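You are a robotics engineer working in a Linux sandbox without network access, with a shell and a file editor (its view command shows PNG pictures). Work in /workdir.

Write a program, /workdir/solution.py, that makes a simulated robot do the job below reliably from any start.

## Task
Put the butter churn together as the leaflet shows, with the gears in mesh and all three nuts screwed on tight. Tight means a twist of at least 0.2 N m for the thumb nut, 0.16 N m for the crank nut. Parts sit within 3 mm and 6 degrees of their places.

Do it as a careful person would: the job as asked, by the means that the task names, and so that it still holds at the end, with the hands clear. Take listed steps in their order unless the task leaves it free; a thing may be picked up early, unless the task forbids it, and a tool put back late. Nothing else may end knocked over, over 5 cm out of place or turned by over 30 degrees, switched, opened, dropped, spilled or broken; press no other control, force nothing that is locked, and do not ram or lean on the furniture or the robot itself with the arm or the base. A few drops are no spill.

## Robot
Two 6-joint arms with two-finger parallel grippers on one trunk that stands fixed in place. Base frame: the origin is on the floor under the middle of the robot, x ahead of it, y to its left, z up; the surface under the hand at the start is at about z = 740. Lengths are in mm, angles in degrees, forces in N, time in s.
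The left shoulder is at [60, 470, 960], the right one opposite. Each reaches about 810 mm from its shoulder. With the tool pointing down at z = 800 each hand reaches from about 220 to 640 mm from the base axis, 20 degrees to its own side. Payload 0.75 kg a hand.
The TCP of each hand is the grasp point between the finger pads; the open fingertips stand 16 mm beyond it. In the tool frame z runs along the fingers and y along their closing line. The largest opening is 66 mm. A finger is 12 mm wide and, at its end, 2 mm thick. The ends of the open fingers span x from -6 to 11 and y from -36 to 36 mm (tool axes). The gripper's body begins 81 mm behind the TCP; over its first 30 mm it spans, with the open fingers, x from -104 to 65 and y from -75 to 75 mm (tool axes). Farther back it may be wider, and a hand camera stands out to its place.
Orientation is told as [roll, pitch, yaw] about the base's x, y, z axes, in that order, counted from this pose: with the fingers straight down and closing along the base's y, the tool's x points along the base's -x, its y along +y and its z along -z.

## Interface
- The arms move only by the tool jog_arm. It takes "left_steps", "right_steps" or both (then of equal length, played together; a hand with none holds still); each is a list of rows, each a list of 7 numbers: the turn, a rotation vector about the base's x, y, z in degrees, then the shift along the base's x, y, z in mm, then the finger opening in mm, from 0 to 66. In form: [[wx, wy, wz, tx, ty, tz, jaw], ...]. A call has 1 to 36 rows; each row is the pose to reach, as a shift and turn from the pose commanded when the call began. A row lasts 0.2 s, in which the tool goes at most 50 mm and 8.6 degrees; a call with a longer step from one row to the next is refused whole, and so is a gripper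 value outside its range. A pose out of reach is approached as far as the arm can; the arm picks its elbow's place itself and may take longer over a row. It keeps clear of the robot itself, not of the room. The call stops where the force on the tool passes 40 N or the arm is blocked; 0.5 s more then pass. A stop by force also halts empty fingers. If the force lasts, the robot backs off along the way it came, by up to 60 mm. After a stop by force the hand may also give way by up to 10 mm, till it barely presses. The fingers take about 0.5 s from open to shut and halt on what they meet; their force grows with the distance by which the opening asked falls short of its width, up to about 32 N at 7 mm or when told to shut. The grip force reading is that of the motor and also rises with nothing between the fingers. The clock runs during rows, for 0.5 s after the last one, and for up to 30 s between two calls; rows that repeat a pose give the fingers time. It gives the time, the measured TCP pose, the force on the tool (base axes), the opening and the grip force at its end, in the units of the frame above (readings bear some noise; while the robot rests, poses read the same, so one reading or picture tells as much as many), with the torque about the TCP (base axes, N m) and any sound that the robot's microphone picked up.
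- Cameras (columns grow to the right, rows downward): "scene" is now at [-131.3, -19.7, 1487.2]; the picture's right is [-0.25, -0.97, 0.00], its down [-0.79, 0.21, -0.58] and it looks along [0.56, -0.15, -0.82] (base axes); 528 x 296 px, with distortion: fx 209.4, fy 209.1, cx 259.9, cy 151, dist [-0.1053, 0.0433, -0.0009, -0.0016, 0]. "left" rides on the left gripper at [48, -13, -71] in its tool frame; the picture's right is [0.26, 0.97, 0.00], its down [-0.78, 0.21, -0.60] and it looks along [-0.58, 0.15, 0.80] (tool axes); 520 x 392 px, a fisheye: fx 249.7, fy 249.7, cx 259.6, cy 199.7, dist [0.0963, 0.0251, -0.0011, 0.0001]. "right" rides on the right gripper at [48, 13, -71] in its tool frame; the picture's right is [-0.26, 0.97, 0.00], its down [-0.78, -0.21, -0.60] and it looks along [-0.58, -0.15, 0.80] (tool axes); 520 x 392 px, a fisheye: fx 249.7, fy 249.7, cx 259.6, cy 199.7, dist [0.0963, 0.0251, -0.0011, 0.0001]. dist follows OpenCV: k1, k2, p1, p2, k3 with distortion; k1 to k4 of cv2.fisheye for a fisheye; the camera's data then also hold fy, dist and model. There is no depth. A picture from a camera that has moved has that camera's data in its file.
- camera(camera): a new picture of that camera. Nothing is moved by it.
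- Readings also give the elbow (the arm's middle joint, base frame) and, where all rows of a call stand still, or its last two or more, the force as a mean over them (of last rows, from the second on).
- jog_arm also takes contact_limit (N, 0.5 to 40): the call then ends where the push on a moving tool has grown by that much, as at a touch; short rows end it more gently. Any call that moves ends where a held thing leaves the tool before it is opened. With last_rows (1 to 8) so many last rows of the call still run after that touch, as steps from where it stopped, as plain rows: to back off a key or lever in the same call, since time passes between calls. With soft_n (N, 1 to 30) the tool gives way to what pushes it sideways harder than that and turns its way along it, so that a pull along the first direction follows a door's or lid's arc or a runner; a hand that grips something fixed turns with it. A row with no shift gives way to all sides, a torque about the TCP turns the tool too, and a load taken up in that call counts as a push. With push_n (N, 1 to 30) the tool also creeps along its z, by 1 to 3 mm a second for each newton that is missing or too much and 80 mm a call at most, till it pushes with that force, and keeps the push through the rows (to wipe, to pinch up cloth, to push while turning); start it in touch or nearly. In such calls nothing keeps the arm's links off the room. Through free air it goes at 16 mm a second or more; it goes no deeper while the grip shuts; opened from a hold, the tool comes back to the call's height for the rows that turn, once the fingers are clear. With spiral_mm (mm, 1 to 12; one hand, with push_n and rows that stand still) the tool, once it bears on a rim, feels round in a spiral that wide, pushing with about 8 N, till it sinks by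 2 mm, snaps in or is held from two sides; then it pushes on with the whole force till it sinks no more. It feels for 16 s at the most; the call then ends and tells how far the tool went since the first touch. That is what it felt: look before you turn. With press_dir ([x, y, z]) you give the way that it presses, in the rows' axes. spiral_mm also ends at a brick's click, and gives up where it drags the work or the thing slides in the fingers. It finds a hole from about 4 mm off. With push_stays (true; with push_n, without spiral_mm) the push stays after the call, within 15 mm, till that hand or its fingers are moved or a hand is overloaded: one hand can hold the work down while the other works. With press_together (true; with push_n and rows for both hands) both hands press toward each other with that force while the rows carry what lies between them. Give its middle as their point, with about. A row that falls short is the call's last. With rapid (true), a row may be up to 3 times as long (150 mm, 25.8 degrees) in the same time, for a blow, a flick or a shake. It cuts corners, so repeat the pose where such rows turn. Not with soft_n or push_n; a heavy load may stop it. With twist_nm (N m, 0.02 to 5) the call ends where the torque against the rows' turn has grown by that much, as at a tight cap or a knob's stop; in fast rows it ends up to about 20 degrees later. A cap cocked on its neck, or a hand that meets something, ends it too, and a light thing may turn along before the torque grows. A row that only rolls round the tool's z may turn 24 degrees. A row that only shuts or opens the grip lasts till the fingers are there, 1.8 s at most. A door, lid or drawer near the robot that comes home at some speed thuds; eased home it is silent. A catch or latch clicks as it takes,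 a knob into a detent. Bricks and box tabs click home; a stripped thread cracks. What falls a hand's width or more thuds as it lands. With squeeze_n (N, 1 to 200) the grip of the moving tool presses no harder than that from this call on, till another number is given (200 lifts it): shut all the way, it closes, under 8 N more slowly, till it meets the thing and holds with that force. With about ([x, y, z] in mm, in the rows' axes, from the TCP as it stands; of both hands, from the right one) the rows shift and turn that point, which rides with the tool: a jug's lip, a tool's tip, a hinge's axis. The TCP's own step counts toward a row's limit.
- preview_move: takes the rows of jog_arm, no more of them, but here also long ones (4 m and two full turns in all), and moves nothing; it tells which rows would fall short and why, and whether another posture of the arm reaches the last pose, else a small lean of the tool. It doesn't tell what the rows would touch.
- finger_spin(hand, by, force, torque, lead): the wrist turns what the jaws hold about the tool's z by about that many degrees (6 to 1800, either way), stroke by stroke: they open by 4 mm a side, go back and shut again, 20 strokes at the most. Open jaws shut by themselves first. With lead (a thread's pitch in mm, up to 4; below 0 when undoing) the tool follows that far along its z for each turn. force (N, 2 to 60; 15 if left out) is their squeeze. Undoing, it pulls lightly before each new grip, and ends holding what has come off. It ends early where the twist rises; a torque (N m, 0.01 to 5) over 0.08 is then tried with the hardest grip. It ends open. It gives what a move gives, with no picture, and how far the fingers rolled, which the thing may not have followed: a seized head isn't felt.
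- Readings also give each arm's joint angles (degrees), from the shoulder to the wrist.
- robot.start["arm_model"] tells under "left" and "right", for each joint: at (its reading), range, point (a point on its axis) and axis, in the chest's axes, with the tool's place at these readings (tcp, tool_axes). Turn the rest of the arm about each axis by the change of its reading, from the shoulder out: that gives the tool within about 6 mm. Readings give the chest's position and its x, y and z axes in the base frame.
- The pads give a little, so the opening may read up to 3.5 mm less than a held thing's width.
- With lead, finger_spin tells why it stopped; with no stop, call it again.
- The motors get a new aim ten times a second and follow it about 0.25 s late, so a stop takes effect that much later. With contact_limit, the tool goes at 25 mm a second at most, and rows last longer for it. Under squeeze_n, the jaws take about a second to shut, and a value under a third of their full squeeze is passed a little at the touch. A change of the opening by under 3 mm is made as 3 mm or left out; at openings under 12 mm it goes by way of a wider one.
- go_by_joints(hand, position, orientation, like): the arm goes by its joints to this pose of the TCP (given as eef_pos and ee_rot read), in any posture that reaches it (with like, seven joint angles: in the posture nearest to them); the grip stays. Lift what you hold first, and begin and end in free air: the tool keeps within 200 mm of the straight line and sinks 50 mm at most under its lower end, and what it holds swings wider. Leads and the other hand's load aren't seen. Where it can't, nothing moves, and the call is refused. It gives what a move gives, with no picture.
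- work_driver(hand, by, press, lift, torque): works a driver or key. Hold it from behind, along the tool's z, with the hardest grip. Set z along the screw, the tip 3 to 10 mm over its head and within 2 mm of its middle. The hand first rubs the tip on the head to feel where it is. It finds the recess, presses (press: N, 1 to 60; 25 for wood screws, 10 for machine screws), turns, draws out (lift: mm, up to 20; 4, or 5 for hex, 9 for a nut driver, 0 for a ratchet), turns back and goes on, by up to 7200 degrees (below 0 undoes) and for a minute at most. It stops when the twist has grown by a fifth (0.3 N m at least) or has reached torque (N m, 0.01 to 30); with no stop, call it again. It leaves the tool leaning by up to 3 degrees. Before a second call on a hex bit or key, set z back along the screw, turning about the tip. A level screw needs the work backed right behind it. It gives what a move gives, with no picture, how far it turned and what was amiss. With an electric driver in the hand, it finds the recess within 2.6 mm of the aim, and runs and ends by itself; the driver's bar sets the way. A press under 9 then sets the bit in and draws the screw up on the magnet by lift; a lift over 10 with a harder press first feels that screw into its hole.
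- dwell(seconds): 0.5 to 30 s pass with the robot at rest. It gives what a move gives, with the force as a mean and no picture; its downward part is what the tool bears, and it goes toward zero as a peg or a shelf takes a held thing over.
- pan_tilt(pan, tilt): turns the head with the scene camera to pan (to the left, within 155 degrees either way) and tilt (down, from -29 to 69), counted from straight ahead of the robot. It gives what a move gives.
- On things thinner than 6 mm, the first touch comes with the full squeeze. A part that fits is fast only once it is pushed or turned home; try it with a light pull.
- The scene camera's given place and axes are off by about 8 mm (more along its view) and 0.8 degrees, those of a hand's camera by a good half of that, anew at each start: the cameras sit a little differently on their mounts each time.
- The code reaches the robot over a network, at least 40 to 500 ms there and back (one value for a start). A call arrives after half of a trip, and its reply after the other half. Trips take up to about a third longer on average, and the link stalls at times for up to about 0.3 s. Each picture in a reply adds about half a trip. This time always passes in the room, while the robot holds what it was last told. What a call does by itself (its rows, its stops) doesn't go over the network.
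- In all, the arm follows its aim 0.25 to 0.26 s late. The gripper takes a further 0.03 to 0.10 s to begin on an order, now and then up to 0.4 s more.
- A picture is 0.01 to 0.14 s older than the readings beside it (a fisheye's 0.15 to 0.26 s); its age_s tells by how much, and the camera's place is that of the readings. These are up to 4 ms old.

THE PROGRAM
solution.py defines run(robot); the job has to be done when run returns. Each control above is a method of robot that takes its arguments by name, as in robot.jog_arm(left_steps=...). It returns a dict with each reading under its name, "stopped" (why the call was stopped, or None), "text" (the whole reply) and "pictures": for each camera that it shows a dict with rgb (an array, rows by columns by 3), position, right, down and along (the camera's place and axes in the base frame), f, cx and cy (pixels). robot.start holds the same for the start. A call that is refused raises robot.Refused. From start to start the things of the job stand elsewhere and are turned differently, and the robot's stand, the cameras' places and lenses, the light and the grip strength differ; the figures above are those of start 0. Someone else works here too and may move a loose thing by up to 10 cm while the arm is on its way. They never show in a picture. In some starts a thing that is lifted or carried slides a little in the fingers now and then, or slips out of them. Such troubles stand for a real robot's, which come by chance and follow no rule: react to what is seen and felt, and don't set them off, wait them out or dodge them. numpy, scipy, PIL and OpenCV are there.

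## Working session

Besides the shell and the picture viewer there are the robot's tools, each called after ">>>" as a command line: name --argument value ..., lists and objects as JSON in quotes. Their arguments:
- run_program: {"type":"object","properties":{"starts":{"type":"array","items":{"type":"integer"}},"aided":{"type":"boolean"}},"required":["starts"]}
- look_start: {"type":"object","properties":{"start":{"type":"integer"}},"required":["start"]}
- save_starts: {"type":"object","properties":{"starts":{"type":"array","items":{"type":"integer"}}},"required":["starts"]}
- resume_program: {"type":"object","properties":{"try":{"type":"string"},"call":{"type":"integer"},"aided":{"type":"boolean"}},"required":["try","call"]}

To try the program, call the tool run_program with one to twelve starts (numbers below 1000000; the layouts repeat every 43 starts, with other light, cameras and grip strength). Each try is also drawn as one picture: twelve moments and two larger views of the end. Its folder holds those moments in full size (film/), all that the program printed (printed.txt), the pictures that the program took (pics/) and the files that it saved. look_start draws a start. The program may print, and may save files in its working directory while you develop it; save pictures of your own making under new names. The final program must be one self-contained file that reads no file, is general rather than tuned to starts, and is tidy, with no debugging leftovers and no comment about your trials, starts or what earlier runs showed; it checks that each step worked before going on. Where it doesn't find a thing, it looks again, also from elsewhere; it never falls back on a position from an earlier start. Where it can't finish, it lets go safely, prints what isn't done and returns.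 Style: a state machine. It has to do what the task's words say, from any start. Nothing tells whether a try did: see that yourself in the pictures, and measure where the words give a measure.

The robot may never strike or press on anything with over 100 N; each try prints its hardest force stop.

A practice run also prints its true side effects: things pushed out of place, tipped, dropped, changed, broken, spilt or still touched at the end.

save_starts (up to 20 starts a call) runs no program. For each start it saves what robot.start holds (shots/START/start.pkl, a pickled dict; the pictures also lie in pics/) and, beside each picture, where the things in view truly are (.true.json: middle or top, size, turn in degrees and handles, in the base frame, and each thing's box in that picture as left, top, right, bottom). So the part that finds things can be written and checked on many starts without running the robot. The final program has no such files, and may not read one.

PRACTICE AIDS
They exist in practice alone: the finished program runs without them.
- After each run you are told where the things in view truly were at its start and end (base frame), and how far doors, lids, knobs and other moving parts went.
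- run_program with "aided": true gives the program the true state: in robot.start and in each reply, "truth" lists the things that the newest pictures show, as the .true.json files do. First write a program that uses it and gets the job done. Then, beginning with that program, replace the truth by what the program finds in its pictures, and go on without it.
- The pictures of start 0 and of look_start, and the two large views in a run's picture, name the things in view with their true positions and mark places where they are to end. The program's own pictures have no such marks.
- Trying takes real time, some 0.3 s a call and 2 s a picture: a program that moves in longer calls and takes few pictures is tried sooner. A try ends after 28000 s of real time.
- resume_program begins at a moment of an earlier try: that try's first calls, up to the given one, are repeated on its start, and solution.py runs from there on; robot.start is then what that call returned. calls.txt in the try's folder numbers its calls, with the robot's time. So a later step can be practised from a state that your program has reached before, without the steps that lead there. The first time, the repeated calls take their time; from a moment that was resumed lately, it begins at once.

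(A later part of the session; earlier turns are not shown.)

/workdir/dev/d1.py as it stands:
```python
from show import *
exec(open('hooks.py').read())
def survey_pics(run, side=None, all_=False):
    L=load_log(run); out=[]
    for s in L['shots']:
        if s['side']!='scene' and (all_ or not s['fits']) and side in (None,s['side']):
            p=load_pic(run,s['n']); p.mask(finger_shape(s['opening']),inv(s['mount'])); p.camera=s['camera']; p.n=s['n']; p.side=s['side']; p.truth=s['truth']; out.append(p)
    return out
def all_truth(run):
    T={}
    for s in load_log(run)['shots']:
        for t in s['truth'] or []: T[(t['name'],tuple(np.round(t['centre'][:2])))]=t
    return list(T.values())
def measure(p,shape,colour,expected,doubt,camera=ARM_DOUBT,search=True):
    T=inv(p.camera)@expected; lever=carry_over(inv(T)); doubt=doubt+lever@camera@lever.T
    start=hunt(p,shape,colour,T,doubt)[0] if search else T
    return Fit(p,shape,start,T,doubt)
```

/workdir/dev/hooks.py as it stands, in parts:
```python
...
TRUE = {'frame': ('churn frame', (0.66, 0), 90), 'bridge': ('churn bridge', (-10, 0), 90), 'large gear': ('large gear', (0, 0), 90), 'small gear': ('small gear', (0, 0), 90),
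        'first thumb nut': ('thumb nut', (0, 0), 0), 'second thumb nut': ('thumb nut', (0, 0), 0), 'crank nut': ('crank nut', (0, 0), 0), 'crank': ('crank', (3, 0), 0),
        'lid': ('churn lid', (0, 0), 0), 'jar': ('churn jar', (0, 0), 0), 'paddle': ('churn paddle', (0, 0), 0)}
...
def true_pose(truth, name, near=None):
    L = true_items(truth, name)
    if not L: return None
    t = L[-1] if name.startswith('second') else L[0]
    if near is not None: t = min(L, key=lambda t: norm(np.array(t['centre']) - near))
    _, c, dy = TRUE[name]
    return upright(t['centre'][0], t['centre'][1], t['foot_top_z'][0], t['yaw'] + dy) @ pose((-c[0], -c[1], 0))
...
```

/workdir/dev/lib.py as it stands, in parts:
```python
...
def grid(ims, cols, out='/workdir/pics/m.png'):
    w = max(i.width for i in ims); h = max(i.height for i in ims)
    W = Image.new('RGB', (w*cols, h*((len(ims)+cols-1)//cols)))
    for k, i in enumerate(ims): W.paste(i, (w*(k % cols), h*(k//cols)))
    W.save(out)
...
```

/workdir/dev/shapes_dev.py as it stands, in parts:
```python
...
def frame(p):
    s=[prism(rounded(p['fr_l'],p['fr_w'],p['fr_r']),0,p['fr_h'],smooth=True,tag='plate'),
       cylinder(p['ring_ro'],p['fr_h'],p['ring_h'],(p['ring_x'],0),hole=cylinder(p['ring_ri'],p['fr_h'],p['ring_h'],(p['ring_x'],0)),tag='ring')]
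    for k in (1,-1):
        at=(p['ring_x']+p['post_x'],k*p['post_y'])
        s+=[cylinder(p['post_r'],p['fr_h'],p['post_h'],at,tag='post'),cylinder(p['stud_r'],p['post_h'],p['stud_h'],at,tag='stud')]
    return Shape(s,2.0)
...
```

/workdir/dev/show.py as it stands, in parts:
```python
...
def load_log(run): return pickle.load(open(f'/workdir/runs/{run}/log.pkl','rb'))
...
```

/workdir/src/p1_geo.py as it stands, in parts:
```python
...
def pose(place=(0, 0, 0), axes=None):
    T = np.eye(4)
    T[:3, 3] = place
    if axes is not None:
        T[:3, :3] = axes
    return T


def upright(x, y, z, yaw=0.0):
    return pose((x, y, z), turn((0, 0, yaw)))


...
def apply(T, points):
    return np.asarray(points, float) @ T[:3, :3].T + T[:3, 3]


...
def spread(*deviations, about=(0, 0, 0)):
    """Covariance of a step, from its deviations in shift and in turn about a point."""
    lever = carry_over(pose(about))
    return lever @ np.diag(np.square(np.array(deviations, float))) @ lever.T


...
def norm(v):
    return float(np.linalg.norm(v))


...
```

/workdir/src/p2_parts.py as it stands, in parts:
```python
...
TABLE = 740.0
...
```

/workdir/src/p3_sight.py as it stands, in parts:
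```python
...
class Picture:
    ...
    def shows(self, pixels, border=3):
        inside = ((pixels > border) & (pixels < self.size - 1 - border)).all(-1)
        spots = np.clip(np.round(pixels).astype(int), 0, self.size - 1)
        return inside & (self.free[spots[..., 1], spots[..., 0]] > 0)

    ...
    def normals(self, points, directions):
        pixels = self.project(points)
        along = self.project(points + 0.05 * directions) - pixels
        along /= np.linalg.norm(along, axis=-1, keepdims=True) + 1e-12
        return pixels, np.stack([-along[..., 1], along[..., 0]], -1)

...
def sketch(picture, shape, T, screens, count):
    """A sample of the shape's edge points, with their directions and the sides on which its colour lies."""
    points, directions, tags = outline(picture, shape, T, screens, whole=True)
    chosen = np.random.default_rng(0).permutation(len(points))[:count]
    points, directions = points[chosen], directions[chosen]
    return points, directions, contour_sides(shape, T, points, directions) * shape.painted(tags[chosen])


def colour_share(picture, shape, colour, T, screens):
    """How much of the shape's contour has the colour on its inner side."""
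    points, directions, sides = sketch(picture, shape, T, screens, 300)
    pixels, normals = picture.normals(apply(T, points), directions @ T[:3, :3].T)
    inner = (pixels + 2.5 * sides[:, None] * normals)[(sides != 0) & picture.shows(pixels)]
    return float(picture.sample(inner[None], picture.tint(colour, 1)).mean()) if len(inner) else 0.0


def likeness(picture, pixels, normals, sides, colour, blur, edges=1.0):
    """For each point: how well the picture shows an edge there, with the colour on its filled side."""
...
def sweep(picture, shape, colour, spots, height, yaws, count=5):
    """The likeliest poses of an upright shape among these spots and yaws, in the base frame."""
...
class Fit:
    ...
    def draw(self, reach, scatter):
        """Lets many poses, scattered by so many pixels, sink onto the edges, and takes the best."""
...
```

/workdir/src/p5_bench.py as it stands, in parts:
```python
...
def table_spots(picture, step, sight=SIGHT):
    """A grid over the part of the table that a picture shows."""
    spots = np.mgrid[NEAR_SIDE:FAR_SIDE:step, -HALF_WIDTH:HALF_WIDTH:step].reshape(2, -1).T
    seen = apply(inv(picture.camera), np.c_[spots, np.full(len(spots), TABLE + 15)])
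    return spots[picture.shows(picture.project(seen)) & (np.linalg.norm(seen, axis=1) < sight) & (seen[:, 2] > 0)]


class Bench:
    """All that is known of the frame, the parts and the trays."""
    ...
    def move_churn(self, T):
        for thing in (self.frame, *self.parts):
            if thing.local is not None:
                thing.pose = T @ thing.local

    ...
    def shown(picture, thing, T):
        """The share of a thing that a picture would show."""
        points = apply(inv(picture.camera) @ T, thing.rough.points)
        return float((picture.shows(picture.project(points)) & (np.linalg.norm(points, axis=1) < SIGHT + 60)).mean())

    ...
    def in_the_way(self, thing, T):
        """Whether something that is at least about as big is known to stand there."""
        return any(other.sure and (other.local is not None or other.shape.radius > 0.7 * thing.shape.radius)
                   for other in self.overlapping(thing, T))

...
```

```bash
cd /workdir; for f in x1 x2 x2b x5 x6 x7 s1 main1; do echo "#### $f"; cat dev/$f.py; done
```

```text
#### x1
RESTING = spread(8, 8, 0.3, 0.2, 0.2, 5)
class Job:
    def __init__(self, robot):
        self.robot = robot
        self.left, self.right = Arm(robot, 'left'), Arm(robot, 'right')
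        self.parts = churn_parts()
        self.sightings, self.marks = [], []
        self.shots = []

    def snap(self, arm, gauge=False):
        p = arm.snap(gauge)
        self.shots.append(dict(n=self.robot.n, side=arm.side, joints=arm.joints, camera=p.camera, tool=p.tool, mount=arm.mount, opening=arm.opening, fits=[], truth=self.robot.truth))
        return p

    def measure(self, picture, part, expected, doubt, camera=ARM_DOUBT, search=True, screens=()):
        T = inv(picture.camera) @ expected
        lever = carry_over(inv(T))
        doubt = doubt + lever @ camera @ lever.T
        screens = [(s.shape, inv(picture.camera) @ s.pose) for s in screens]
        start = hunt(picture, part.shape, part.colour, T, doubt, screens)[0] if search else T
        fit = Fit(picture, part.shape, start, T, doubt, screens)
        self.shots[-1]['fits'].append((part.name, T, plain(fit)))
        return fit

    def over(self, arm, place, offset, lean=0, roll=0):
        while True:
            axes = arm.axes(place, lean, roll)
            T = pose(place - axes @ np.array(offset, float), axes)
            if arm.stretch(T) < REACH - 6: return T
            lean += 1

    def study_frame(self, arm, offset, lean, roll, wide, gauge=False):
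        frame = self.parts['frame']
        arm.travel(self.over(arm, apply(frame.pose, (0, 0, 50)), offset, lean, roll), 40)
        p = self.snap(arm, gauge)
        fit = self.measure(p, frame, frame.pose, RESTING, spread(*[wide * 3] * 3, *[wide] * 3))
        print(self.robot.n, arm.side, 'frame', round(fit.support, 2), fit.count, brief(p.camera @ fit.pose), 'mount', arm.mounts[-1])
        if fit.support > 0.5:
            self.sightings.append((arm, p.joints, fit, len(self.marks) - 1))
            self.marks = list(calibrate([self.left, self.right], self.sightings, self.marks))
            frame.pose = upright(*self.marks[-1][:2], TABLE, self.marks[-1][2])

    def park(self, arm):
        s = 1 if arm.side == 'left' else -1
        place = np.array([330, s * 380, 1010.])
        arm.travel(pose(place, arm.axes(place, 0, -s * 20)), 40, OPEN)

    def both(self, goals, pace=12):
        arms = (self.left, self.right)
        count = max(len(a.line(g, pace)[0]) for a, g in zip(arms, goals))
        lines = [a.line(g, count=count) for a, g in zip(arms, goals)]
        aims = [[a.aim(*row) for row in zip(*l)] for a, l in zip(arms, lines)]
        reply = self.robot.jog_arm(**{a.side + '_steps': a.rows_for(m) for a, m in zip(arms, aims)})
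        for a, m in zip(arms, aims): a.account(reply, m[-1])
        return reply

    def setup(self):
        frame = self.parts['frame']
        for name, part in self.parts.items(): part.pose = true_pose(self.robot.truth, name)
        self.marks = [np.array([*frame.pose[:2, 3], yaw_of(frame.pose)])]
        for arm in (self.left, self.right): self.park(arm)
        for arm, s in ((self.left, 1), (self.right, -1)):
            self.study_frame(arm, (-50, 0, 230), 10, 0, 4, True)
            self.study_frame(arm, (-20, 0, 200), 35, s * 25, 2, True)
            self.study_frame(arm, (-30, 0, 170), 30, -s * 20, 1.5, True)
            self.park(arm)
        print(self.left.errors, self.right.errors, self.marks, [round(s[2].misfit) for s in self.sightings], told(self.robot.truth, 'frame'))

    def drag(self):
        frame = self.parts['frame']; arms = (self.left, self.right)
        grips = []
        for arm, s in zip(arms, (1, -1)):
            G = self.over(arm, apply(frame.pose, (POST[0], s * POST[1], 80)), (2, 0, 6), 35)
            arm.travel(G @ pose((0, 0, -80)), 40, 46)
            p = self.snap(arm); fit = self.measure(p, frame, frame.pose, spread(2, 2, .3, .2, .2, 1), spread(2, 2, 2, .6, .6, .6))
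            seen = p.camera @ fit.pose
            print('pre', fit.support, brief(seen), brief(frame.pose))
            G = seen @ inv(frame.pose) @ G
            arm.travel(G, 15); print(arm.miss(G, (0, 0, 0))); arm.settle(G, within=(1, 1.5, 1.5)); print(self.robot.n, arm.miss(G, (0, 0, 0)))
            self.snap(arm)
        for arm in arms:
            print('grip', arm.grip(0), arm.reply[arm.side + '_grasp_force'], arm.force)
            grips.append(inv(frame.pose) @ arm.pose)
        y0 = frame.pose[1, 3]
        for T in (upright(450, y0, TABLE), upright(380, y0, TABLE), upright(298, y0, TABLE), upright(298, -45, TABLE)):
            r = self.both([T @ g for g in grips])
            print(self.robot.n, r['stopped'], extra(r), [(a.force, a.miss(T @ g, (0, 0, 0))) for a, g in zip(arms, grips)], told(self.robot.truth, 'frame'))
        frame.pose = T
        for arm in arms:
            self.snap(arm); arm.grip(46)
        for arm in arms:
            arm.travel(arm.pose @ pose((0, 0, -70)), 20); arm.travel(shifted(arm.pose, (0, 0, 70)), 30); self.park(arm)
        self.marks.append(np.array([305, -45, 0.]))
        for arm, s in ((self.left, 1), (self.right, -1)):
            self.study_frame(arm, (-30, 0, 190), 0, 0, 1.5, True)
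            self.study_frame(arm, (-20, 0, 170), 5, s * 70, 1)
            self.study_frame(arm, (-20, 0, 170), 5, -s * 70, 1)
            self.study_frame(arm, (-20, 0, 170), 25, 0, 1)
            self.park(arm)
        print(self.left.errors, self.right.errors, self.marks, [round(s[2].misfit) for s in self.sightings], told(self.robot.truth, 'frame'))
#### x2
PINCH = np.array([3.0, 0, 9.0])
class Job(Job):
    def look(self, arm, part, doubt=None, screens=(), picture=None):
        p = picture or self.snap(arm)
        fit = self.measure(p, part, part.pose, spread(2, 2, .5, .3, .3, 2) if doubt is None else doubt, spread(1, 1, 1, .3, .3, .3), screens=screens)
        seen = p.camera @ fit.pose
        print(self.robot.n, 'look', part.name, round(fit.support, 2), fit.count, brief(seen), 'moved', step_of(inv(part.pose) @ seen), told(self.robot.truth, part.name))
        part.pose = seen
        return p

    def look_held(self, arm, part, picture=None, screens=(), k=1.0):
        p = picture or self.snap(arm)
        about = apply(inv(part.held), PINCH)
        fit = self.measure(p, part, p.tool @ part.held, spread(*[1.2 * k] * 3, *[3 * k] * 3, about=about), np.eye(6) * 1e-4, screens=screens)
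        held = arm.mount @ fit.pose
        print(self.robot.n, 'held', part.name, round(fit.support, 2), fit.count, 'change', step_of(inv(part.held) @ held), brief(p.tool @ held), 'open', arm.opening, told(self.robot.truth, part.name))
        part.held = held
        return p

    def pick(self, arm, part, point, axes, opening, lift=30, hover=60, **grip):
        def grasp(): return pose(apply(part.pose, point) - axes @ PINCH, axes)
        arm.travel(grasp() @ pose((0, 0, -hover)), 35, opening)
        self.look(arm, part, spread(5, 5, .5, .3, .3, 4))
        arm.travel(grasp() @ pose((0, 0, -25)), 20)
        self.look(arm, part)
        arm.travel(grasp() @ pose((0, 0, -5)), 10); print(arm.miss(grasp(), PINCH))
        n = self.robot.n; arm.settle(grasp(), PINCH, (.6, .8, 1)); print('settled', self.robot.n - n, arm.miss(grasp(), PINCH))
        print('grip', arm.grip(0, **grip), arm.reply[arm.side + '_grasp_force'], arm.miss(grasp(), PINCH), extra(arm.reply))
        part.held = inv(arm.pose) @ part.pose
        arm.travel(shifted(arm.pose, (0, 0, lift)), 12)
        self.look_held(arm, part)

    def carry(self, arm, part, T, pace=25): arm.travel(T @ inv(part.held), pace)

    def hover(self, arm, part, T, point=(0, 0, 0), within=(.3, 1, .8)):
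        n = self.robot.n; arm.settle(T @ inv(part.held), apply(part.held, point), within)
        print('hover', self.robot.n - n, arm.miss(T @ inv(part.held), apply(part.held, point)))

    def lower(self, arm, part, seat, point=(0, 0, 0), until=-3.0, stride=2.0, most=6.0):
        key = apply(part.held, point); lead = stride; goal = seat @ inv(part.held)
        height = -arm.miss(goal, key)[2]
        for _ in range(40):
            arm.step(shifted(goal, (0, 0, height - lead)), key, np.array([.3, .3, .5, 1, 1, 1]))
            m = arm.miss(goal, key); gain, height = height + m[2], -m[2]
            print('   lower', self.robot.n, lead, m, arm.force, extra(arm.reply), told(self.robot.truth, part.name))
            if height < until: break
            if gain < 0.35 * stride:
                if lead >= most: break
                lead += stride
            else: lead = max(stride, lead - gain)
        return height

    def release(self, arm, part, opening, back=50):
        part.pose = arm.pose @ part.held; T = arm.pose
        arm.relax()
        arm.grip(opening); print('released', arm.miss(T, PINCH), told(self.robot.truth, part.name))
        arm.travel(arm.pose @ pose((0, 0, -back)), 15)

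    def jar(self):
        arm, jar, frame = self.left, self.parts['jar'], self.parts['frame']
        h = bearing(jar.pose[:3, 3] - arm.chain.shoulder)
        jar.pose = upright(*jar.pose[:3, 3], h)
        axes = turn((0, 0, h)) @ turn((0, -22, 0)) @ DOWN
        arm.travel(self.over(arm, apply(jar.pose, (0, 0, 200)), (0, 0, 0), 22), 40)
        self.pick(arm, jar, (0, -48.6, 80), axes, 26, lift=42, hover=70)
        h = bearing(frame.pose[:3, 3] - arm.chain.shoulder)
        seat = lambda x, z: upright(*apply(frame.pose, (x, 0, PLATE + z)), h)
        self.carry(arm, jar, upright(440, jar.pose[1, 3], 792, h + 15))
        self.carry(arm, jar, seat(100, 40))
        p = self.look_held(arm, jar); self.look(arm, frame, picture=p)
        self.carry(arm, jar, seat(0, 25), 15)
        p = self.look_held(arm, jar, k=.5); self.look(arm, frame, picture=p)
        self.carry(arm, jar, seat(0, 10), 10); self.hover(arm, jar, seat(0, 8))
        p = self.look_held(arm, jar, k=.3); self.look(arm, frame, picture=p)
        self.lower(arm, jar, seat(0, 0))
        self.look_held(arm, jar, k=.3)
        self.release(arm, jar, 24, 60)
        p = self.look(arm, jar); self.look(arm, frame, picture=p); print(step_of(inv(frame.pose) @ jar.pose))

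    def paddle(self):
        arm, paddle, frame = self.left, self.parts['paddle'], self.parts['frame']
        arm.travel(shifted(arm.pose, (0, 0, 60)), 30)
        h = bearing(paddle.pose[:3, 3] - arm.chain.shoulder); y0 = yaw_of(paddle.pose) - h
        axes = turn((0, 0, h)) @ turn((0, -12, 0)) @ DOWN
        self.pick(arm, paddle, (0, 0, 112), axes, 36, lift=40, hover=70)
        h = bearing(frame.pose[:3, 3] - arm.chain.shoulder)
        seat = lambda z: upright(*apply(frame.pose, (0, 0, PLATE + 4 + z)), h + y0)
        self.carry(arm, paddle, upright(400, 150, 865, h + y0 + 20))
        self.carry(arm, paddle, seat(108))
        p = self.look_held(arm, paddle); self.look(arm, frame, picture=p)
        self.carry(arm, paddle, seat(25), 15)
        p = self.look_held(arm, paddle, k=.5); self.look(arm, frame, picture=p)
        self.hover(arm, paddle, seat(18))
        self.lower(arm, paddle, seat(0), until=-6)
        self.look_held(arm, paddle, k=.3)
        self.release(arm, paddle, 36, 60)
        p = self.look(arm, paddle, spread(1, 1, 1, 4, 4, 4)); self.look(arm, frame, picture=p); print(step_of(inv(frame.pose) @ paddle.pose))
#### x2b
class Job(Job):
    def transit(self, arm, part, T, floor, pace=25):
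        now = arm.pose @ part.held
        if now[2, 3] < floor - 5: self.carry(arm, part, shifted(now, (0, 0, floor - now[2, 3])), pace)
        self.carry(arm, part, shifted(T, (0, 0, max(floor - T[2, 3], 0))), pace)

    def paddle(self):
        arm, paddle, frame = self.left, self.parts['paddle'], self.parts['frame']
        arm.travel(shifted(arm.pose, (0, 0, 60)), 30)
        h = bearing(paddle.pose[:3, 3] - arm.chain.shoulder); y0 = yaw_of(paddle.pose) - h
        axes = turn((0, 0, h)) @ turn((0, -20, 0)) @ DOWN
        self.pick(arm, paddle, (0, 0, 112), axes, 36, lift=40, hover=70)
        h = bearing(frame.pose[:3, 3] - arm.chain.shoulder)
        seat = lambda z: upright(*apply(frame.pose, (0, 0, PLATE + 4 + z)), h + y0)
        self.transit(arm, paddle, seat(108), 885)
        p = self.look_held(arm, paddle); self.look(arm, frame, picture=p)
        self.carry(arm, paddle, seat(25), 15)
        p = self.look_held(arm, paddle, k=.5); self.look(arm, frame, picture=p)
        self.hover(arm, paddle, seat(18), within=(.6, 2, 1.5))
        self.lower(arm, paddle, seat(0), until=-6)
        self.look_held(arm, paddle, k=.3)
        self.release(arm, paddle, 36, 60)
        p = self.look(arm, paddle, spread(1, 1, 1, 4, 4, 4)); self.look(arm, frame, picture=p); print(step_of(inv(frame.pose) @ paddle.pose))
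#### x5
class Job(Job):
    def insert(self, arm, part, seat, entry, mouth, watch, depth=3.0, tries=20, lead=12, rolls=False):
        """seat(): final pose; entry: height over the seat at which it meets."""
        def miss(): return arm.miss(seat() @ inv(part.held), apply(part.held, mouth))
        self.carry(arm, part, shifted(seat(), (0, 0, entry + lead)), 15)
        watch()
        goal = shifted(seat(), (0, 0, entry + 6)) @ inv(part.held)
        arm.settle(goal, apply(part.held, mouth), (1.5, 2.5, 1.2), 4)
        watch()
        m = miss(); print('  hover', self.robot.n, m)
        arm.dip(m[:3] + (0, 0, entry - depth - 3), apply(part.held, mouth))
        for k in range(tries):
            m = miss(); print('  peck', k, self.robot.n, m, 'depth', round(entry + m[2], 1), arm.force, extra(arm.reply), told(self.robot.truth, part.name))
            if entry + m[2] > depth: return True
            if k % 3 == 0: watch(); m = miss()
            arm.peck(np.r_[0.7 * m[:2], -1.0 * (k < 4)], apply(part.held, mouth), (-m[5] + rolls * (0, 0, 3, -3, 6, -6)[k % 6]) * arm.chain.sense)
        raise Trouble('not in')

    def push_home(self, arm, part, seat, mouth, over=5):
        goal = seat @ inv(part.held); key = apply(part.held, mouth)
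        m = arm.miss(goal, key)
        if m[2] < -14:
            path, slacks = arm.line(shifted(arm.pose, (0, 0, m[2] + 6)), 6); arm.play(path, slacks)
            print('  slide', arm.miss(goal, key), arm.force, extra(arm.reply))
        for k in range(3):
            m = arm.miss(goal, key); arm.dip(np.r_[0, 0, min(m[2], 0) - over / 2], key); m2 = arm.miss(goal, key)
            print('  home', self.robot.n, m2, arm.force, extra(arm.reply), told(self.robot.truth, part.name))
            if m2[2] - m[2] < 0.5: break

    def lid(self):
        arm, lid, frame, paddle = self.left, self.parts['lid'], self.parts['frame'], self.parts['paddle']
        arm.travel(shifted(arm.pose, (0, 0, 40)), 30)
        h = bearing(lid.pose[:3, 3] - arm.chain.shoulder); lid.pose = upright(*lid.pose[:3, 3], h)
        axes = turn((0, 0, h)) @ turn((0, -12, 0)) @ DOWN
        arm.travel(pose(apply(lid.pose, (0, 0, 200)), axes), 40)
        self.pick(arm, lid, (0, 0, 21), axes, 44, lift=40, hover=70)
        h = bearing(frame.pose[:3, 3] - arm.chain.shoulder)
        def seat(): return upright(*apply(paddle.pose, (0, 0, 141))[:2], paddle.pose[2, 3] + 86.6, h)
        def watch():
            p = self.look_held(arm, lid, k=.5); lid.pose = p.tool @ lid.held
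            self.look(arm, paddle, spread(1, 1, 1, .7, .7, 2), picture=p, screens=[lid]); self.look(arm, frame, picture=p, screens=[lid])
        self.transit(arm, lid, shifted(seat(), (0, 0, 75)), 900)
        self.insert(arm, lid, seat, 54.4, (0, 0, 0), watch, depth=3)
        self.snap(arm)
        self.push_home(arm, lid, seat(), (0, 0, 0))
        self.look_held(arm, lid, k=.3)
        self.release(arm, lid, 40, 60)
        p = self.look(arm, lid); self.look(arm, frame, picture=p); print(step_of(inv(frame.pose) @ lid.pose))
#### x6
class Job(Job):
    def bridge(self):
        self.left.travel(shifted(self.left.pose, (0, 0, 50)), 30); self.park(self.left)
        arm, bridge, frame, paddle = self.right, self.parts['bridge'], self.parts['frame'], self.parts['paddle']
        axes = bridge.pose[:3, :3] @ turn((0, -10, 0)) @ DOWN
        arm.travel(pose(apply(bridge.pose, (-22, 0, 200)), axes), 40)
        self.pick(arm, bridge, (-24, 0, 8.5), axes, 36, lift=40, hover=70)
        def seat(): return frame.pose @ pose((0, 0, POST_TOP))
        def watch():
            p = self.look_held(arm, bridge, k=.5); bridge.pose = p.tool @ bridge.held
            self.look(arm, frame, picture=p, screens=[bridge, self.parts['lid']]); self.look(arm, paddle, spread(1, 1, 1, .7, .7, 2), picture=p, screens=[bridge, self.parts['lid']])
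        self.transit(arm, bridge, shifted(seat(), (0, 0, 45)), 915)
        watch()
        self.carry(arm, bridge, shifted(seat(), (0, 0, 34)), 10); self.hover(arm, bridge, shifted(seat(), (0, 0, 32)), within=(1, 2, 1))
        watch()
        self.insert(arm, bridge, seat, 15.5, (22, 0, 0), watch, depth=3, lead=7)
        self.snap(arm)
        self.push_home(arm, bridge, seat(), (22, 0, 0))
        self.look_held(arm, bridge, k=.5)
        self.release(arm, bridge, 34, 60)
        p = self.look(arm, bridge); self.look(arm, frame, picture=p, screens=[bridge, self.parts['lid']]); print(step_of(inv(frame.pose) @ bridge.pose))

    def nut_on(self, name, side):
        arm, nut, bridge, frame = self.right, self.parts[name], self.parts['bridge'], self.parts['frame']
        arm.travel(shifted(arm.pose, (0, 0, 40)), 30); j = arm.joints; arm.anchor(); print('anchor', arm.joints - j, arm.slack, extra(arm.reply))
        h = bearing(nut.pose[:3, 3] - arm.chain.shoulder); nut.pose = upright(*nut.pose[:3, 3], h)
        axes = turn((0, 0, h)) @ DOWN
        arm.travel(pose(apply(nut.pose, (0, 0, 150)), axes), 40)
        PINCH[0] = 0
        self.pick(arm, nut, (0, 0, 10), axes, 44, lift=30, hover=70)
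        h = bearing(apply(frame.pose, (22, side * 64, 0)) - arm.chain.shoulder)
        def seat(): return upright(*apply(bridge.pose, (POST[0], side * POST[1], BRIDGE)), h)
        def watch():
            p = self.look_held(arm, nut, k=.5); nut.pose = p.tool @ nut.held
            self.look(arm, frame, picture=p, screens=[bridge, self.parts['lid'], nut]); self.look(arm, bridge, picture=p, screens=[nut]); print('stud', apply(frame.pose, (POST[0], side * POST[1], STUD_TOP)), apply(bridge.pose, (POST[0], side * POST[1], 15.5)))
        self.transit(arm, nut, shifted(seat(), (0, 0, 30)), 930); watch()
        try: self.insert(arm, nut, seat, 7.8, (0, 0, 0), watch, depth=2, tries=1)
        except Trouble: pass
        watch()

    def nut1(self): self.nut_on('second thumb nut', -1)

    def spin(self):
        arm = self.right
        for k in range(4):
            r = self.robot.finger_spin(hand='right', by=720, force=15, torque=0.3, lead=1.25); arm.take(r); arm.slack = np.zeros(6)
            print(self.robot.n, extra(r), brief(arm.pose), arm.opening, told(self.robot.truth, 'first thumb nut'))
            self.snap(arm); print(told(self.robot.truth, 'first thumb nut'))
#### x7
class Job(Job):
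    def screw(self, arm, nut, travel, lift, opening, tight):
        centre = (arm.pose @ nut.held)[:3, 3]; turned = 0
        def say(t): print(self.robot.n, t, 'j5', round(arm.joints[5], 1), 'slack', arm.slack, 'twist', round(arm.twist, 3), 'tip', apply(arm.pose, (0, 0, 16.2)), 'tilt', round(180 - tilt_of(arm.pose), 1), 'open', arm.opening, [e[:60] for e in extra(arm.reply)], [t[1:3] for t in told(self.robot.truth, nut.name) if norm(t[0] - centre[:2]) < 20], round(turned))
        def centred(within):
            goal = upright(*centre[:2], centre[2] - min(1.25 * turned / 360, travel) + lift + 16.2, yaw_of(arm.pose @ pose(axes=DOWN))) @ pose(axes=DOWN)
            if not arm.settle(goal, PINCH, within, 8): print('unsettled', arm.miss(goal, PINCH))
        def regrip(j5):
            arm.relax(); arm.grip(opening); centred((2, 2.5, 3))
            arm.roll(j5 - arm.joints[5], 23); centred((1.0, 1.5, 1.5))
            arm.grip(0); say('shut')
            if arm.opening < 20: raise Trouble('no nut')
        for k in range(14):
            j = arm.joints[5]; left = travel * 288 - 150 - turned
            r = arm.roll(min(160 - j, left), 16, twist_nm=0.15) if left > 20 else arm.roll(min(160 - j, 170), 5, twist_nm=0.12)
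            turned += arm.joints[5] - j; say('fwd')
            if r['stopped']: break
            if arm.joints[5] > 140: regrip(-160)
        if arm.joints[5] > 130: regrip(100)
        for k in range(12):
            arm.roll(2.0); say('tight2')
            if abs(arm.twist) > tight: break
        arm.relax(); arm.grip(opening); say('open')
        arm.travel(shifted(arm.pose, (0, 0, 50)), 15); nut.pose = upright(*centre[:2], centre[2] - travel)
        self.look(arm, nut); arm.anchor()

    def spin1(self): PINCH[0] = 0; self.screw(self.right, self.parts['second thumb nut'], 7.1, 5.5, 40, 0.45)
    def nut2(self): self.nut_on('first thumb nut', 1)
    def spin2(self): PINCH[0] = 0; self.screw(self.right, self.parts['first thumb nut'], 7.1, 5.5, 40, 0.45)

    def under(self, part): return [self.parts[n] for n in ('bridge', 'lid')] + [part]

    def small(self):
        PINCH[0] = 3
        arm, gear, bridge, paddle = self.right, self.parts['small gear'], self.parts['bridge'], self.parts['paddle']
        arm.travel(self.over(arm, apply(paddle.pose, (0, 0, 141)), (0, 0, 45), 0), 30)
        p = self.look(arm, bridge); self.look(arm, paddle, spread(1, 1, 1, .5, .5, 6), picture=p, screens=[bridge, self.parts['lid']])
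        shaft = inv(bridge.pose) @ paddle.pose @ pose((0, 0, 141)); print('shaft', brief(shaft))
        h = bearing(gear.pose[:3, 3] - arm.chain.shoulder); axes = turn((0, 0, h)) @ DOWN
        arm.travel(pose(apply(gear.pose, (0, 0, 180)), axes), 40)
        self.pick(arm, gear, (0, 0, 17.5), axes, 36, lift=30, hover=70)
        h2 = bearing(paddle.pose[:3, 3] - arm.chain.shoulder); natural = yaw_of(gear.pose) + h2 - h
        def seat(): return upright(*apply(bridge.pose, (*np.clip(shaft[:2, 3], -1, 1), BRIDGE)), natural + wrap(yaw_of(bridge.pose @ shaft) - natural, 90))
        def watch():
            p = self.look_held(arm, gear, k=.5); gear.pose = p.tool @ gear.held
            self.look(arm, bridge, picture=p, screens=[gear])
        self.transit(arm, gear, shifted(seat(), (0, 0, 45)), 935); watch()
        self.insert(arm, gear, seat, 18.5, (0, 0, 0), watch, depth=3, rolls=True)
        self.push_home(arm, gear, seat(), (0, 0, 0)); self.look_held(arm, gear, k=.5)
        self.release(arm, gear, 34, 40)
        p = self.look(arm, gear); self.look(arm, bridge, picture=p, screens=[gear]); print(step_of(inv(bridge.pose) @ gear.pose))

    def large(self):
        arm, gear, bridge, small = self.right, self.parts['large gear'], self.parts['bridge'], self.parts['small gear']
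        arm.travel(shifted(arm.pose, (0, 0, 30)))
        h = bearing(gear.pose[:3, 3] - arm.chain.shoulder); axes = turn((0, 0, h)) @ DOWN
        arm.travel(pose(apply(gear.pose, (0, 0, 190)), axes), 40)
        self.pick(arm, gear, (0, 0, 19), axes, 40, lift=30, hover=70)
        h2 = bearing(apply(bridge.pose, (*PIN, 0)) - arm.chain.shoulder); natural = yaw_of(gear.pose) + h2 - h
        def seat():
            place = apply(bridge.pose, (*PIN, BRIDGE)); line = bearing(small.pose[:3, 3] - place)
            a = wrap(yaw_of(small.pose) - line, 30)
            return upright(*place, natural + wrap(line - a * 12 / 30 - natural, 12))
        def watch():
            p = self.look_held(arm, gear, k=.5); gear.pose = p.tool @ gear.held
            self.look(arm, bridge, picture=p, screens=[gear, small])
        self.transit(arm, gear, shifted(seat(), (0, 0, 55)), 935); watch()
        self.insert(arm, gear, seat, 36.2, (0, 0, 0), watch, depth=3)
        self.push_home(arm, gear, seat(), (0, 0, 0)); self.look_held(arm, gear, k=.5)
        self.release(arm, gear, 38, 40)
        p = self.look(arm, gear); self.look(arm, bridge, picture=p, screens=[gear, small]); self.look(arm, small, picture=p, screens=[gear]); print(step_of(inv(bridge.pose) @ gear.pose))

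    def crank(self):
        arm, crank, gear, bridge = self.right, self.parts['crank'], self.parts['large gear'], self.parts['bridge']
        arm.travel(shifted(arm.pose, (0, 0, 30)))
        y = yaw_of(crank.pose); axes = turn((0, 0, y)) @ DOWN
        arm.travel(pose(apply(crank.pose, (0, 0, 210)), axes), 40)
        self.pick(arm, crank, (0, 0, 8), axes, 46, lift=30, hover=70)
        natural = bearing(gear.pose[:3, 3] - arm.chain.shoulder)
        def seat(): return upright(*apply(gear.pose, (0, 0, 20.7)), natural + wrap(yaw_of(gear.pose) - natural, 90))
        def watch():
            p = self.look_held(arm, crank, k=.5); crank.pose = p.tool @ crank.held
            self.look(arm, gear, picture=p, screens=[crank])
        self.transit(arm, crank, shifted(seat(), (0, 0, 35)), 935); watch()
        self.insert(arm, crank, seat, 6.7, (0, 0, 0), watch, depth=3, rolls=True)
        self.push_home(arm, crank, seat(), (0, 0, 0)); self.look_held(arm, crank, k=.5)
        self.release(arm, crank, 44, 50)
        p = self.look(arm, crank); self.look(arm, gear, picture=p, screens=[crank]); print(step_of(inv(gear.pose) @ crank.pose))

    def nut3(self):
        arm, nut, gear, bridge, crank = self.right, self.parts['crank nut'], self.parts['large gear'], self.parts['bridge'], self.parts['crank']
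        PINCH[0] = 0
        arm.travel(shifted(arm.pose, (0, 0, 30)))
        h = bearing(nut.pose[:3, 3] - arm.chain.shoulder); nut.pose = upright(*nut.pose[:3, 3], h); axes = turn((0, 0, h)) @ DOWN
        arm.travel(pose(apply(nut.pose, (0, 0, 220)), axes), 40)
        self.pick(arm, nut, (0, 0, 13), axes, 42, lift=30, hover=70)
        h = bearing(gear.pose[:3, 3] - arm.chain.shoulder)
        def seat(): return upright(*apply(gear.pose, (0, 0, 27.4)), h)
        def watch():
            p = self.look_held(arm, nut, k=.5); nut.pose = p.tool @ nut.held
            self.look(arm, gear, picture=p, screens=[crank, nut]); self.look(arm, crank, picture=p, screens=[nut]); self.look(arm, bridge, picture=p, screens=[crank, nut, gear]); print(apply(gear.pose, (0, 0, 36)), apply(bridge.pose, (*PIN, PIN_TOP)))
        self.transit(arm, nut, shifted(seat(), (0, 0, 35)), 950); watch()
        try: self.insert(arm, nut, seat, 8.8, (0, 0, 0), watch, depth=2, tries=2)
        except Trouble: pass

    def spin3(self): PINCH[0] = 0; self.screw(self.right, self.parts['crank nut'], 3, 8.5, 34, 0.4)
#### s1
class Job(Job):
    def gather(self):
        frame = self.parts['frame']
        for arm in (self.left, self.right): arm.anchor(); self.park(arm)
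        self.robot.pan_tilt(pan=0, tilt=48)
        p = Picture(self.robot.camera(camera='scene')['pictures']['scene']); p.camera = p.told
        self.shots.append(dict(n=self.robot.n, side='scene', camera=p.camera, fits=[], truth=self.robot.truth))
        frame.pose = true_pose(self.robot.truth, 'frame'); print('true frame', brief(frame.pose))
        spots = np.mgrid[250:700:8, -300:300:8].reshape(2, -1).T.astype(float)
        found = sweep(p, frame.shape, green, spots, TABLE, np.arange(-180, 180, 15))
        print([(round(m, 2), brief(T)) for m, T in found])
        frame.pose = upright(*found[0][1][:2, 3], TABLE, wrap(yaw_of(found[0][1]), 180))
        self.marks = [np.array([*frame.pose[:2, 3], yaw_of(frame.pose)])]
        for arm, s in ((self.left, 1), (self.right, -1)):
            self.study_frame(arm, (-50, 0, 230), 10, 0, 5, True)
            self.study_frame(arm, (-20, 0, 200), 35, s * 25, 2, True)
            self.study_frame(arm, (-30, 0, 170), 30, -s * 20, 1.5, True)
            for x, y in ((600, 200), (570, 400), (460, 285), (315, 350), (330, 120)):
                arm.travel(self.over(arm, np.array([x, s * y, TABLE]), (-15, 0, 260)), 40); self.snap(arm)
            self.park(arm)
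        print(self.left.errors, self.right.errors, self.marks, [round(s[2].misfit) for s in self.sightings], told(self.robot.truth, 'frame'))
#### main1
def run(robot):
    import sys; sys.stdout = open('out.txt', 'w', buffering=1)
    tap = Tap(robot); states = {}
    saved = pickle.loads(zlib.decompress(base64.b64decode(RESUME))) if RESUME else None
    if saved: tap.start = saved['start']
    job = Job(tap)
    try:
        if saved: load_state(job, saved)
        for name in STEPS:
            t = time.time(); getattr(job, name)(); states[name] = dump_state(job)
            print('==', name, 'done at call', job.robot.n, 'time', job.robot.time, 'real', round(time.time() - t))
    except Exception:
        traceback.print_exc(file=__import__('sys').stdout)
    pickle.dump(dict(log=job.robot.log, shots=job.shots, states=states, start=tap.start), open('log.pkl', 'wb'))
```

```bash
cd /workdir/dev; rm -f ../pics/m.png; python3 - <<'E'
from d1 import *
ps=survey_pics('024_start1')
grid([draw(p,[],1) for p in ps],4)
print([(p.n,p.side) for p in ps])
E
```

```text
[(14, 'left'), (16, 'left'), (18, 'left'), (20, 'left'), (22, 'left'), (31, 'right'), (33, 'right'), (35, 'right'), (37, 'right'), (39, 'right')]
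```

View /workdir/pics/m.png

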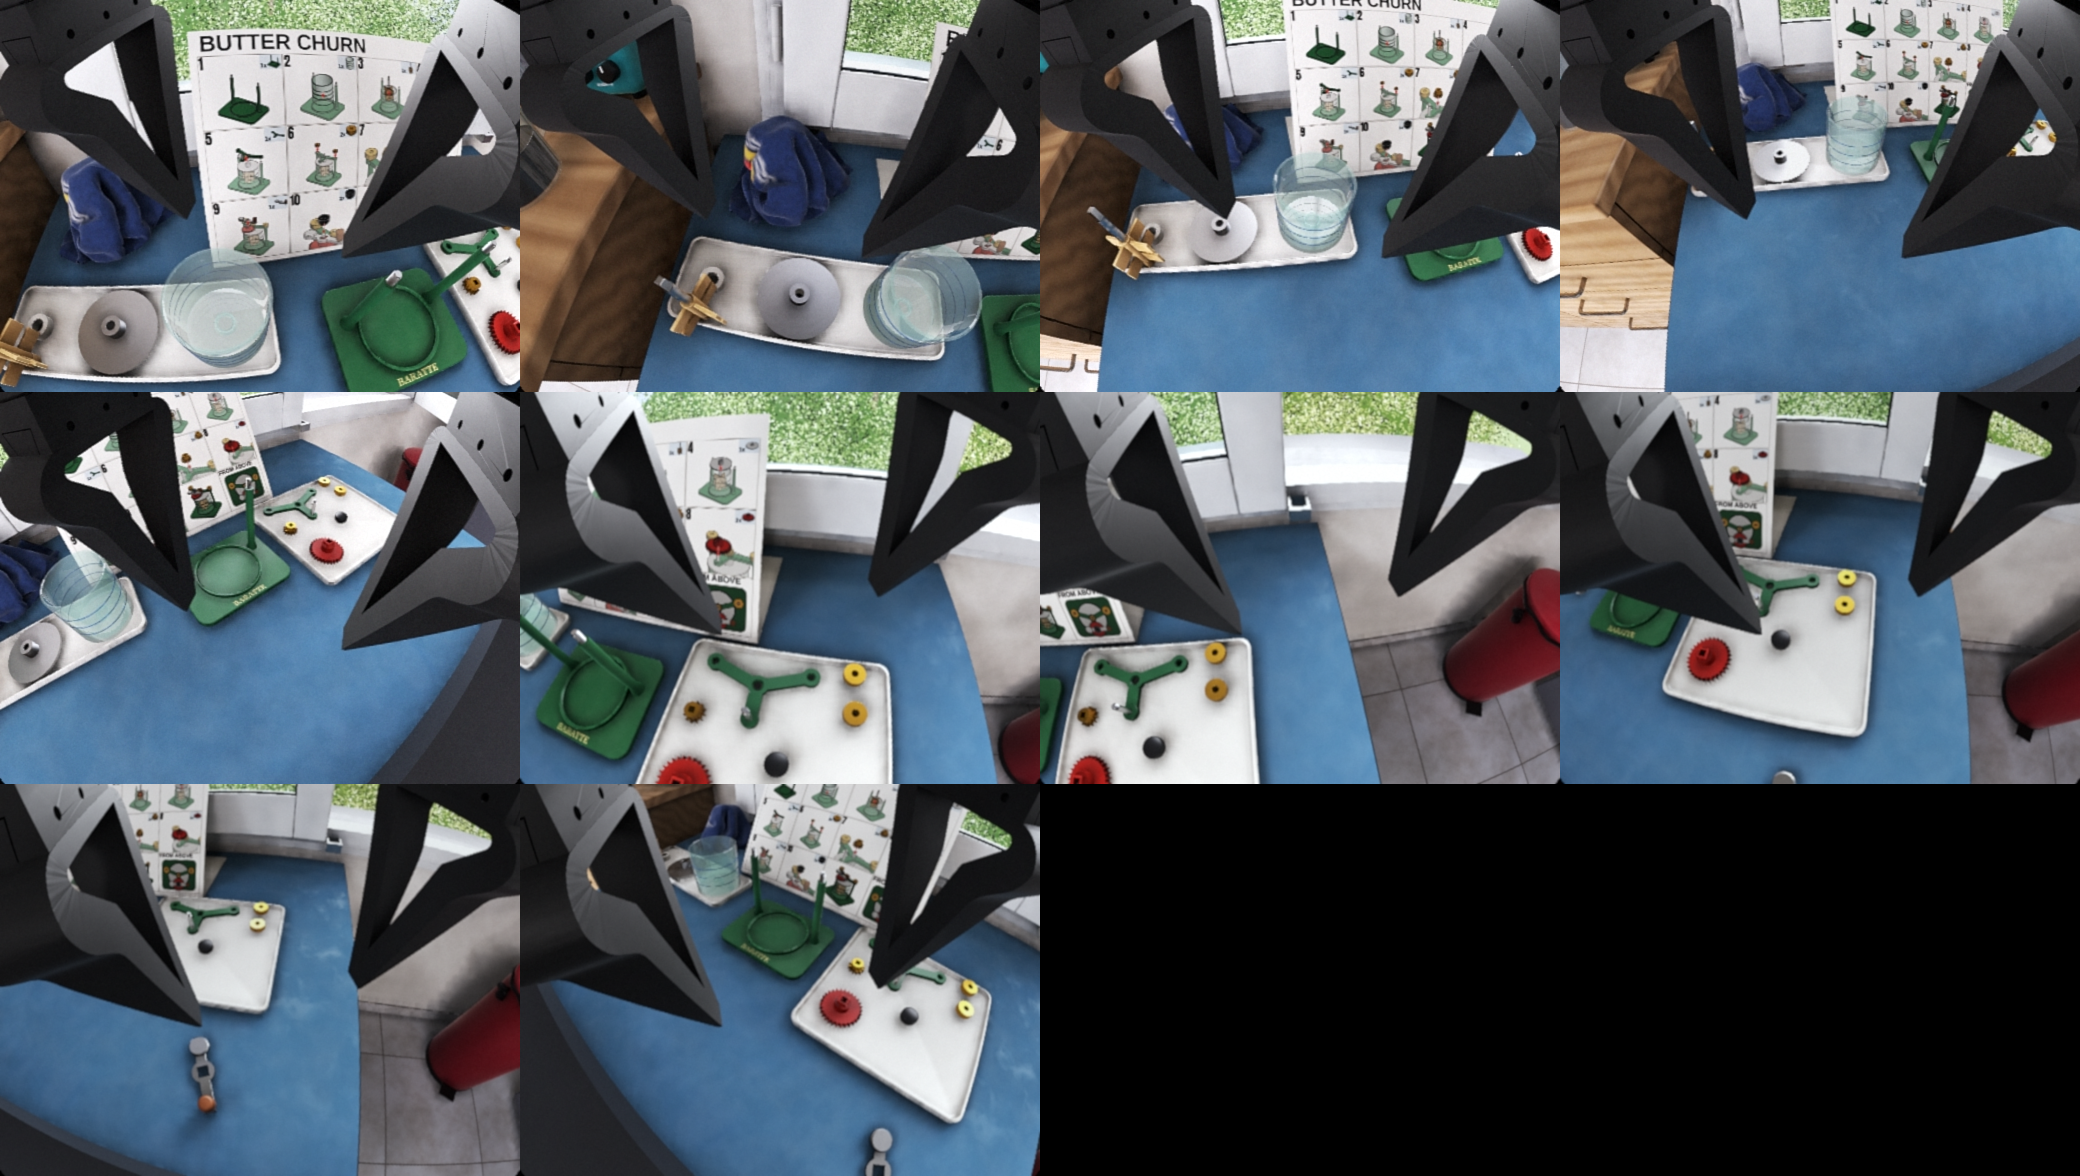

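View /workdir/start0/pics/000_scene.png

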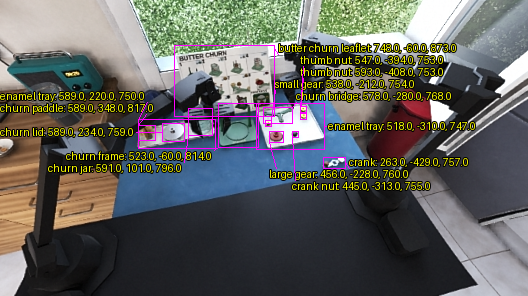

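```bash
cd /workdir/dev; cat > d5.py <<'E'
from d1 import *
import sys,time
def truths(T,B,x):
    if x.name=='tray': return [np.array(t_['centre'][:2]) for t_ in T if 'tray' in t_['name'] and (t_['size'][0]>300)==(x is B.trays[1])]
    return [true_pose([t_],x.name)[:2,3] for t_ in T if t_['name']==TRUE[x.name][0]]
res=[]
for run in sys.argv[1].split():
    T=all_truth(run); B=Bench(); L=load_log(run); m=[s for s in L['states']['gather']['marks']][0]
    B.move_churn(upright(m[0],m[1],TABLE,m[2])); B.frame.sure=True
    for p in survey_pics(run):
        for k,x in enumerate(B.trays+B.parts):
            if x.name.startswith('second'): continue
            t=time.time(); spots=table_spots(p,7.0 if x in B.trays else 3.5)
            found=sweep(p,x.rough,x.colour,spots,TABLE+3,x.yaws); t=time.time()-t
            tr=truths(T,B,x)
            for m,U in found:
                sh=B.shown(p,x,U)
                if sh<=0.7 or B.in_the_way(x,U): continue
                t1=time.time(); f=B.measure(p,x,U,spread(3,3,3,.3,.3,10))
                if not f.count: continue
                pts,dirs,sides=sketch(p,x.shape,f.pose,f.screens,400)
                px,nn=p.normals(apply(f.pose,pts)[None],dirs[None]@f.pose[:3,:3].T); vis=p.shows(px)
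                e1=likeness(p,px,nn,sides,None,1)[vis].mean(); c1=likeness(p,px,nn,sides,x.colour,1,0)[vis].mean() if x.colour else 0
                e2=likeness(p,px,nn,sides,None,2)[vis].mean(); c2=likeness(p,px,nn,sides,x.colour,2,0)[vis].mean() if x.colour else 0
                cs=colour_share(p,x.shape,x.colour,f.pose,f.screens) if x.colour else 1
                res.append(dict(run=run,n=p.n,side=p.side,name=x.name+(str(k) if x.name=='tray' else ''),sweep=m,support=f.support,count=f.count,e1=e1,c1=c1,e2=e2,c2=c2,cs=cs,shown=sh,rng=norm(f.pose[:3,3]),d=min(norm(f.seen[:2,3]-y) for y in tr),seen=f.seen,t=t,t1=time.time()-t1,pose=f.pose))
pickle.dump(res,open(sys.argv[2],'wb'))
E
export OMP_NUM_THREADS=1 OPENBLAS_NUM_THREADS=1; time (python3 d5.py "024_start1 024_start3 024_start7" /tmp/a.pkl & python3 d5.py "024_start8 024_start15 024_start43" /tmp/b.pkl; wait)
```

```text
Still running in the background as job /tmp/bash_jobs.1000/10a64a467829 (pid 4107).
```

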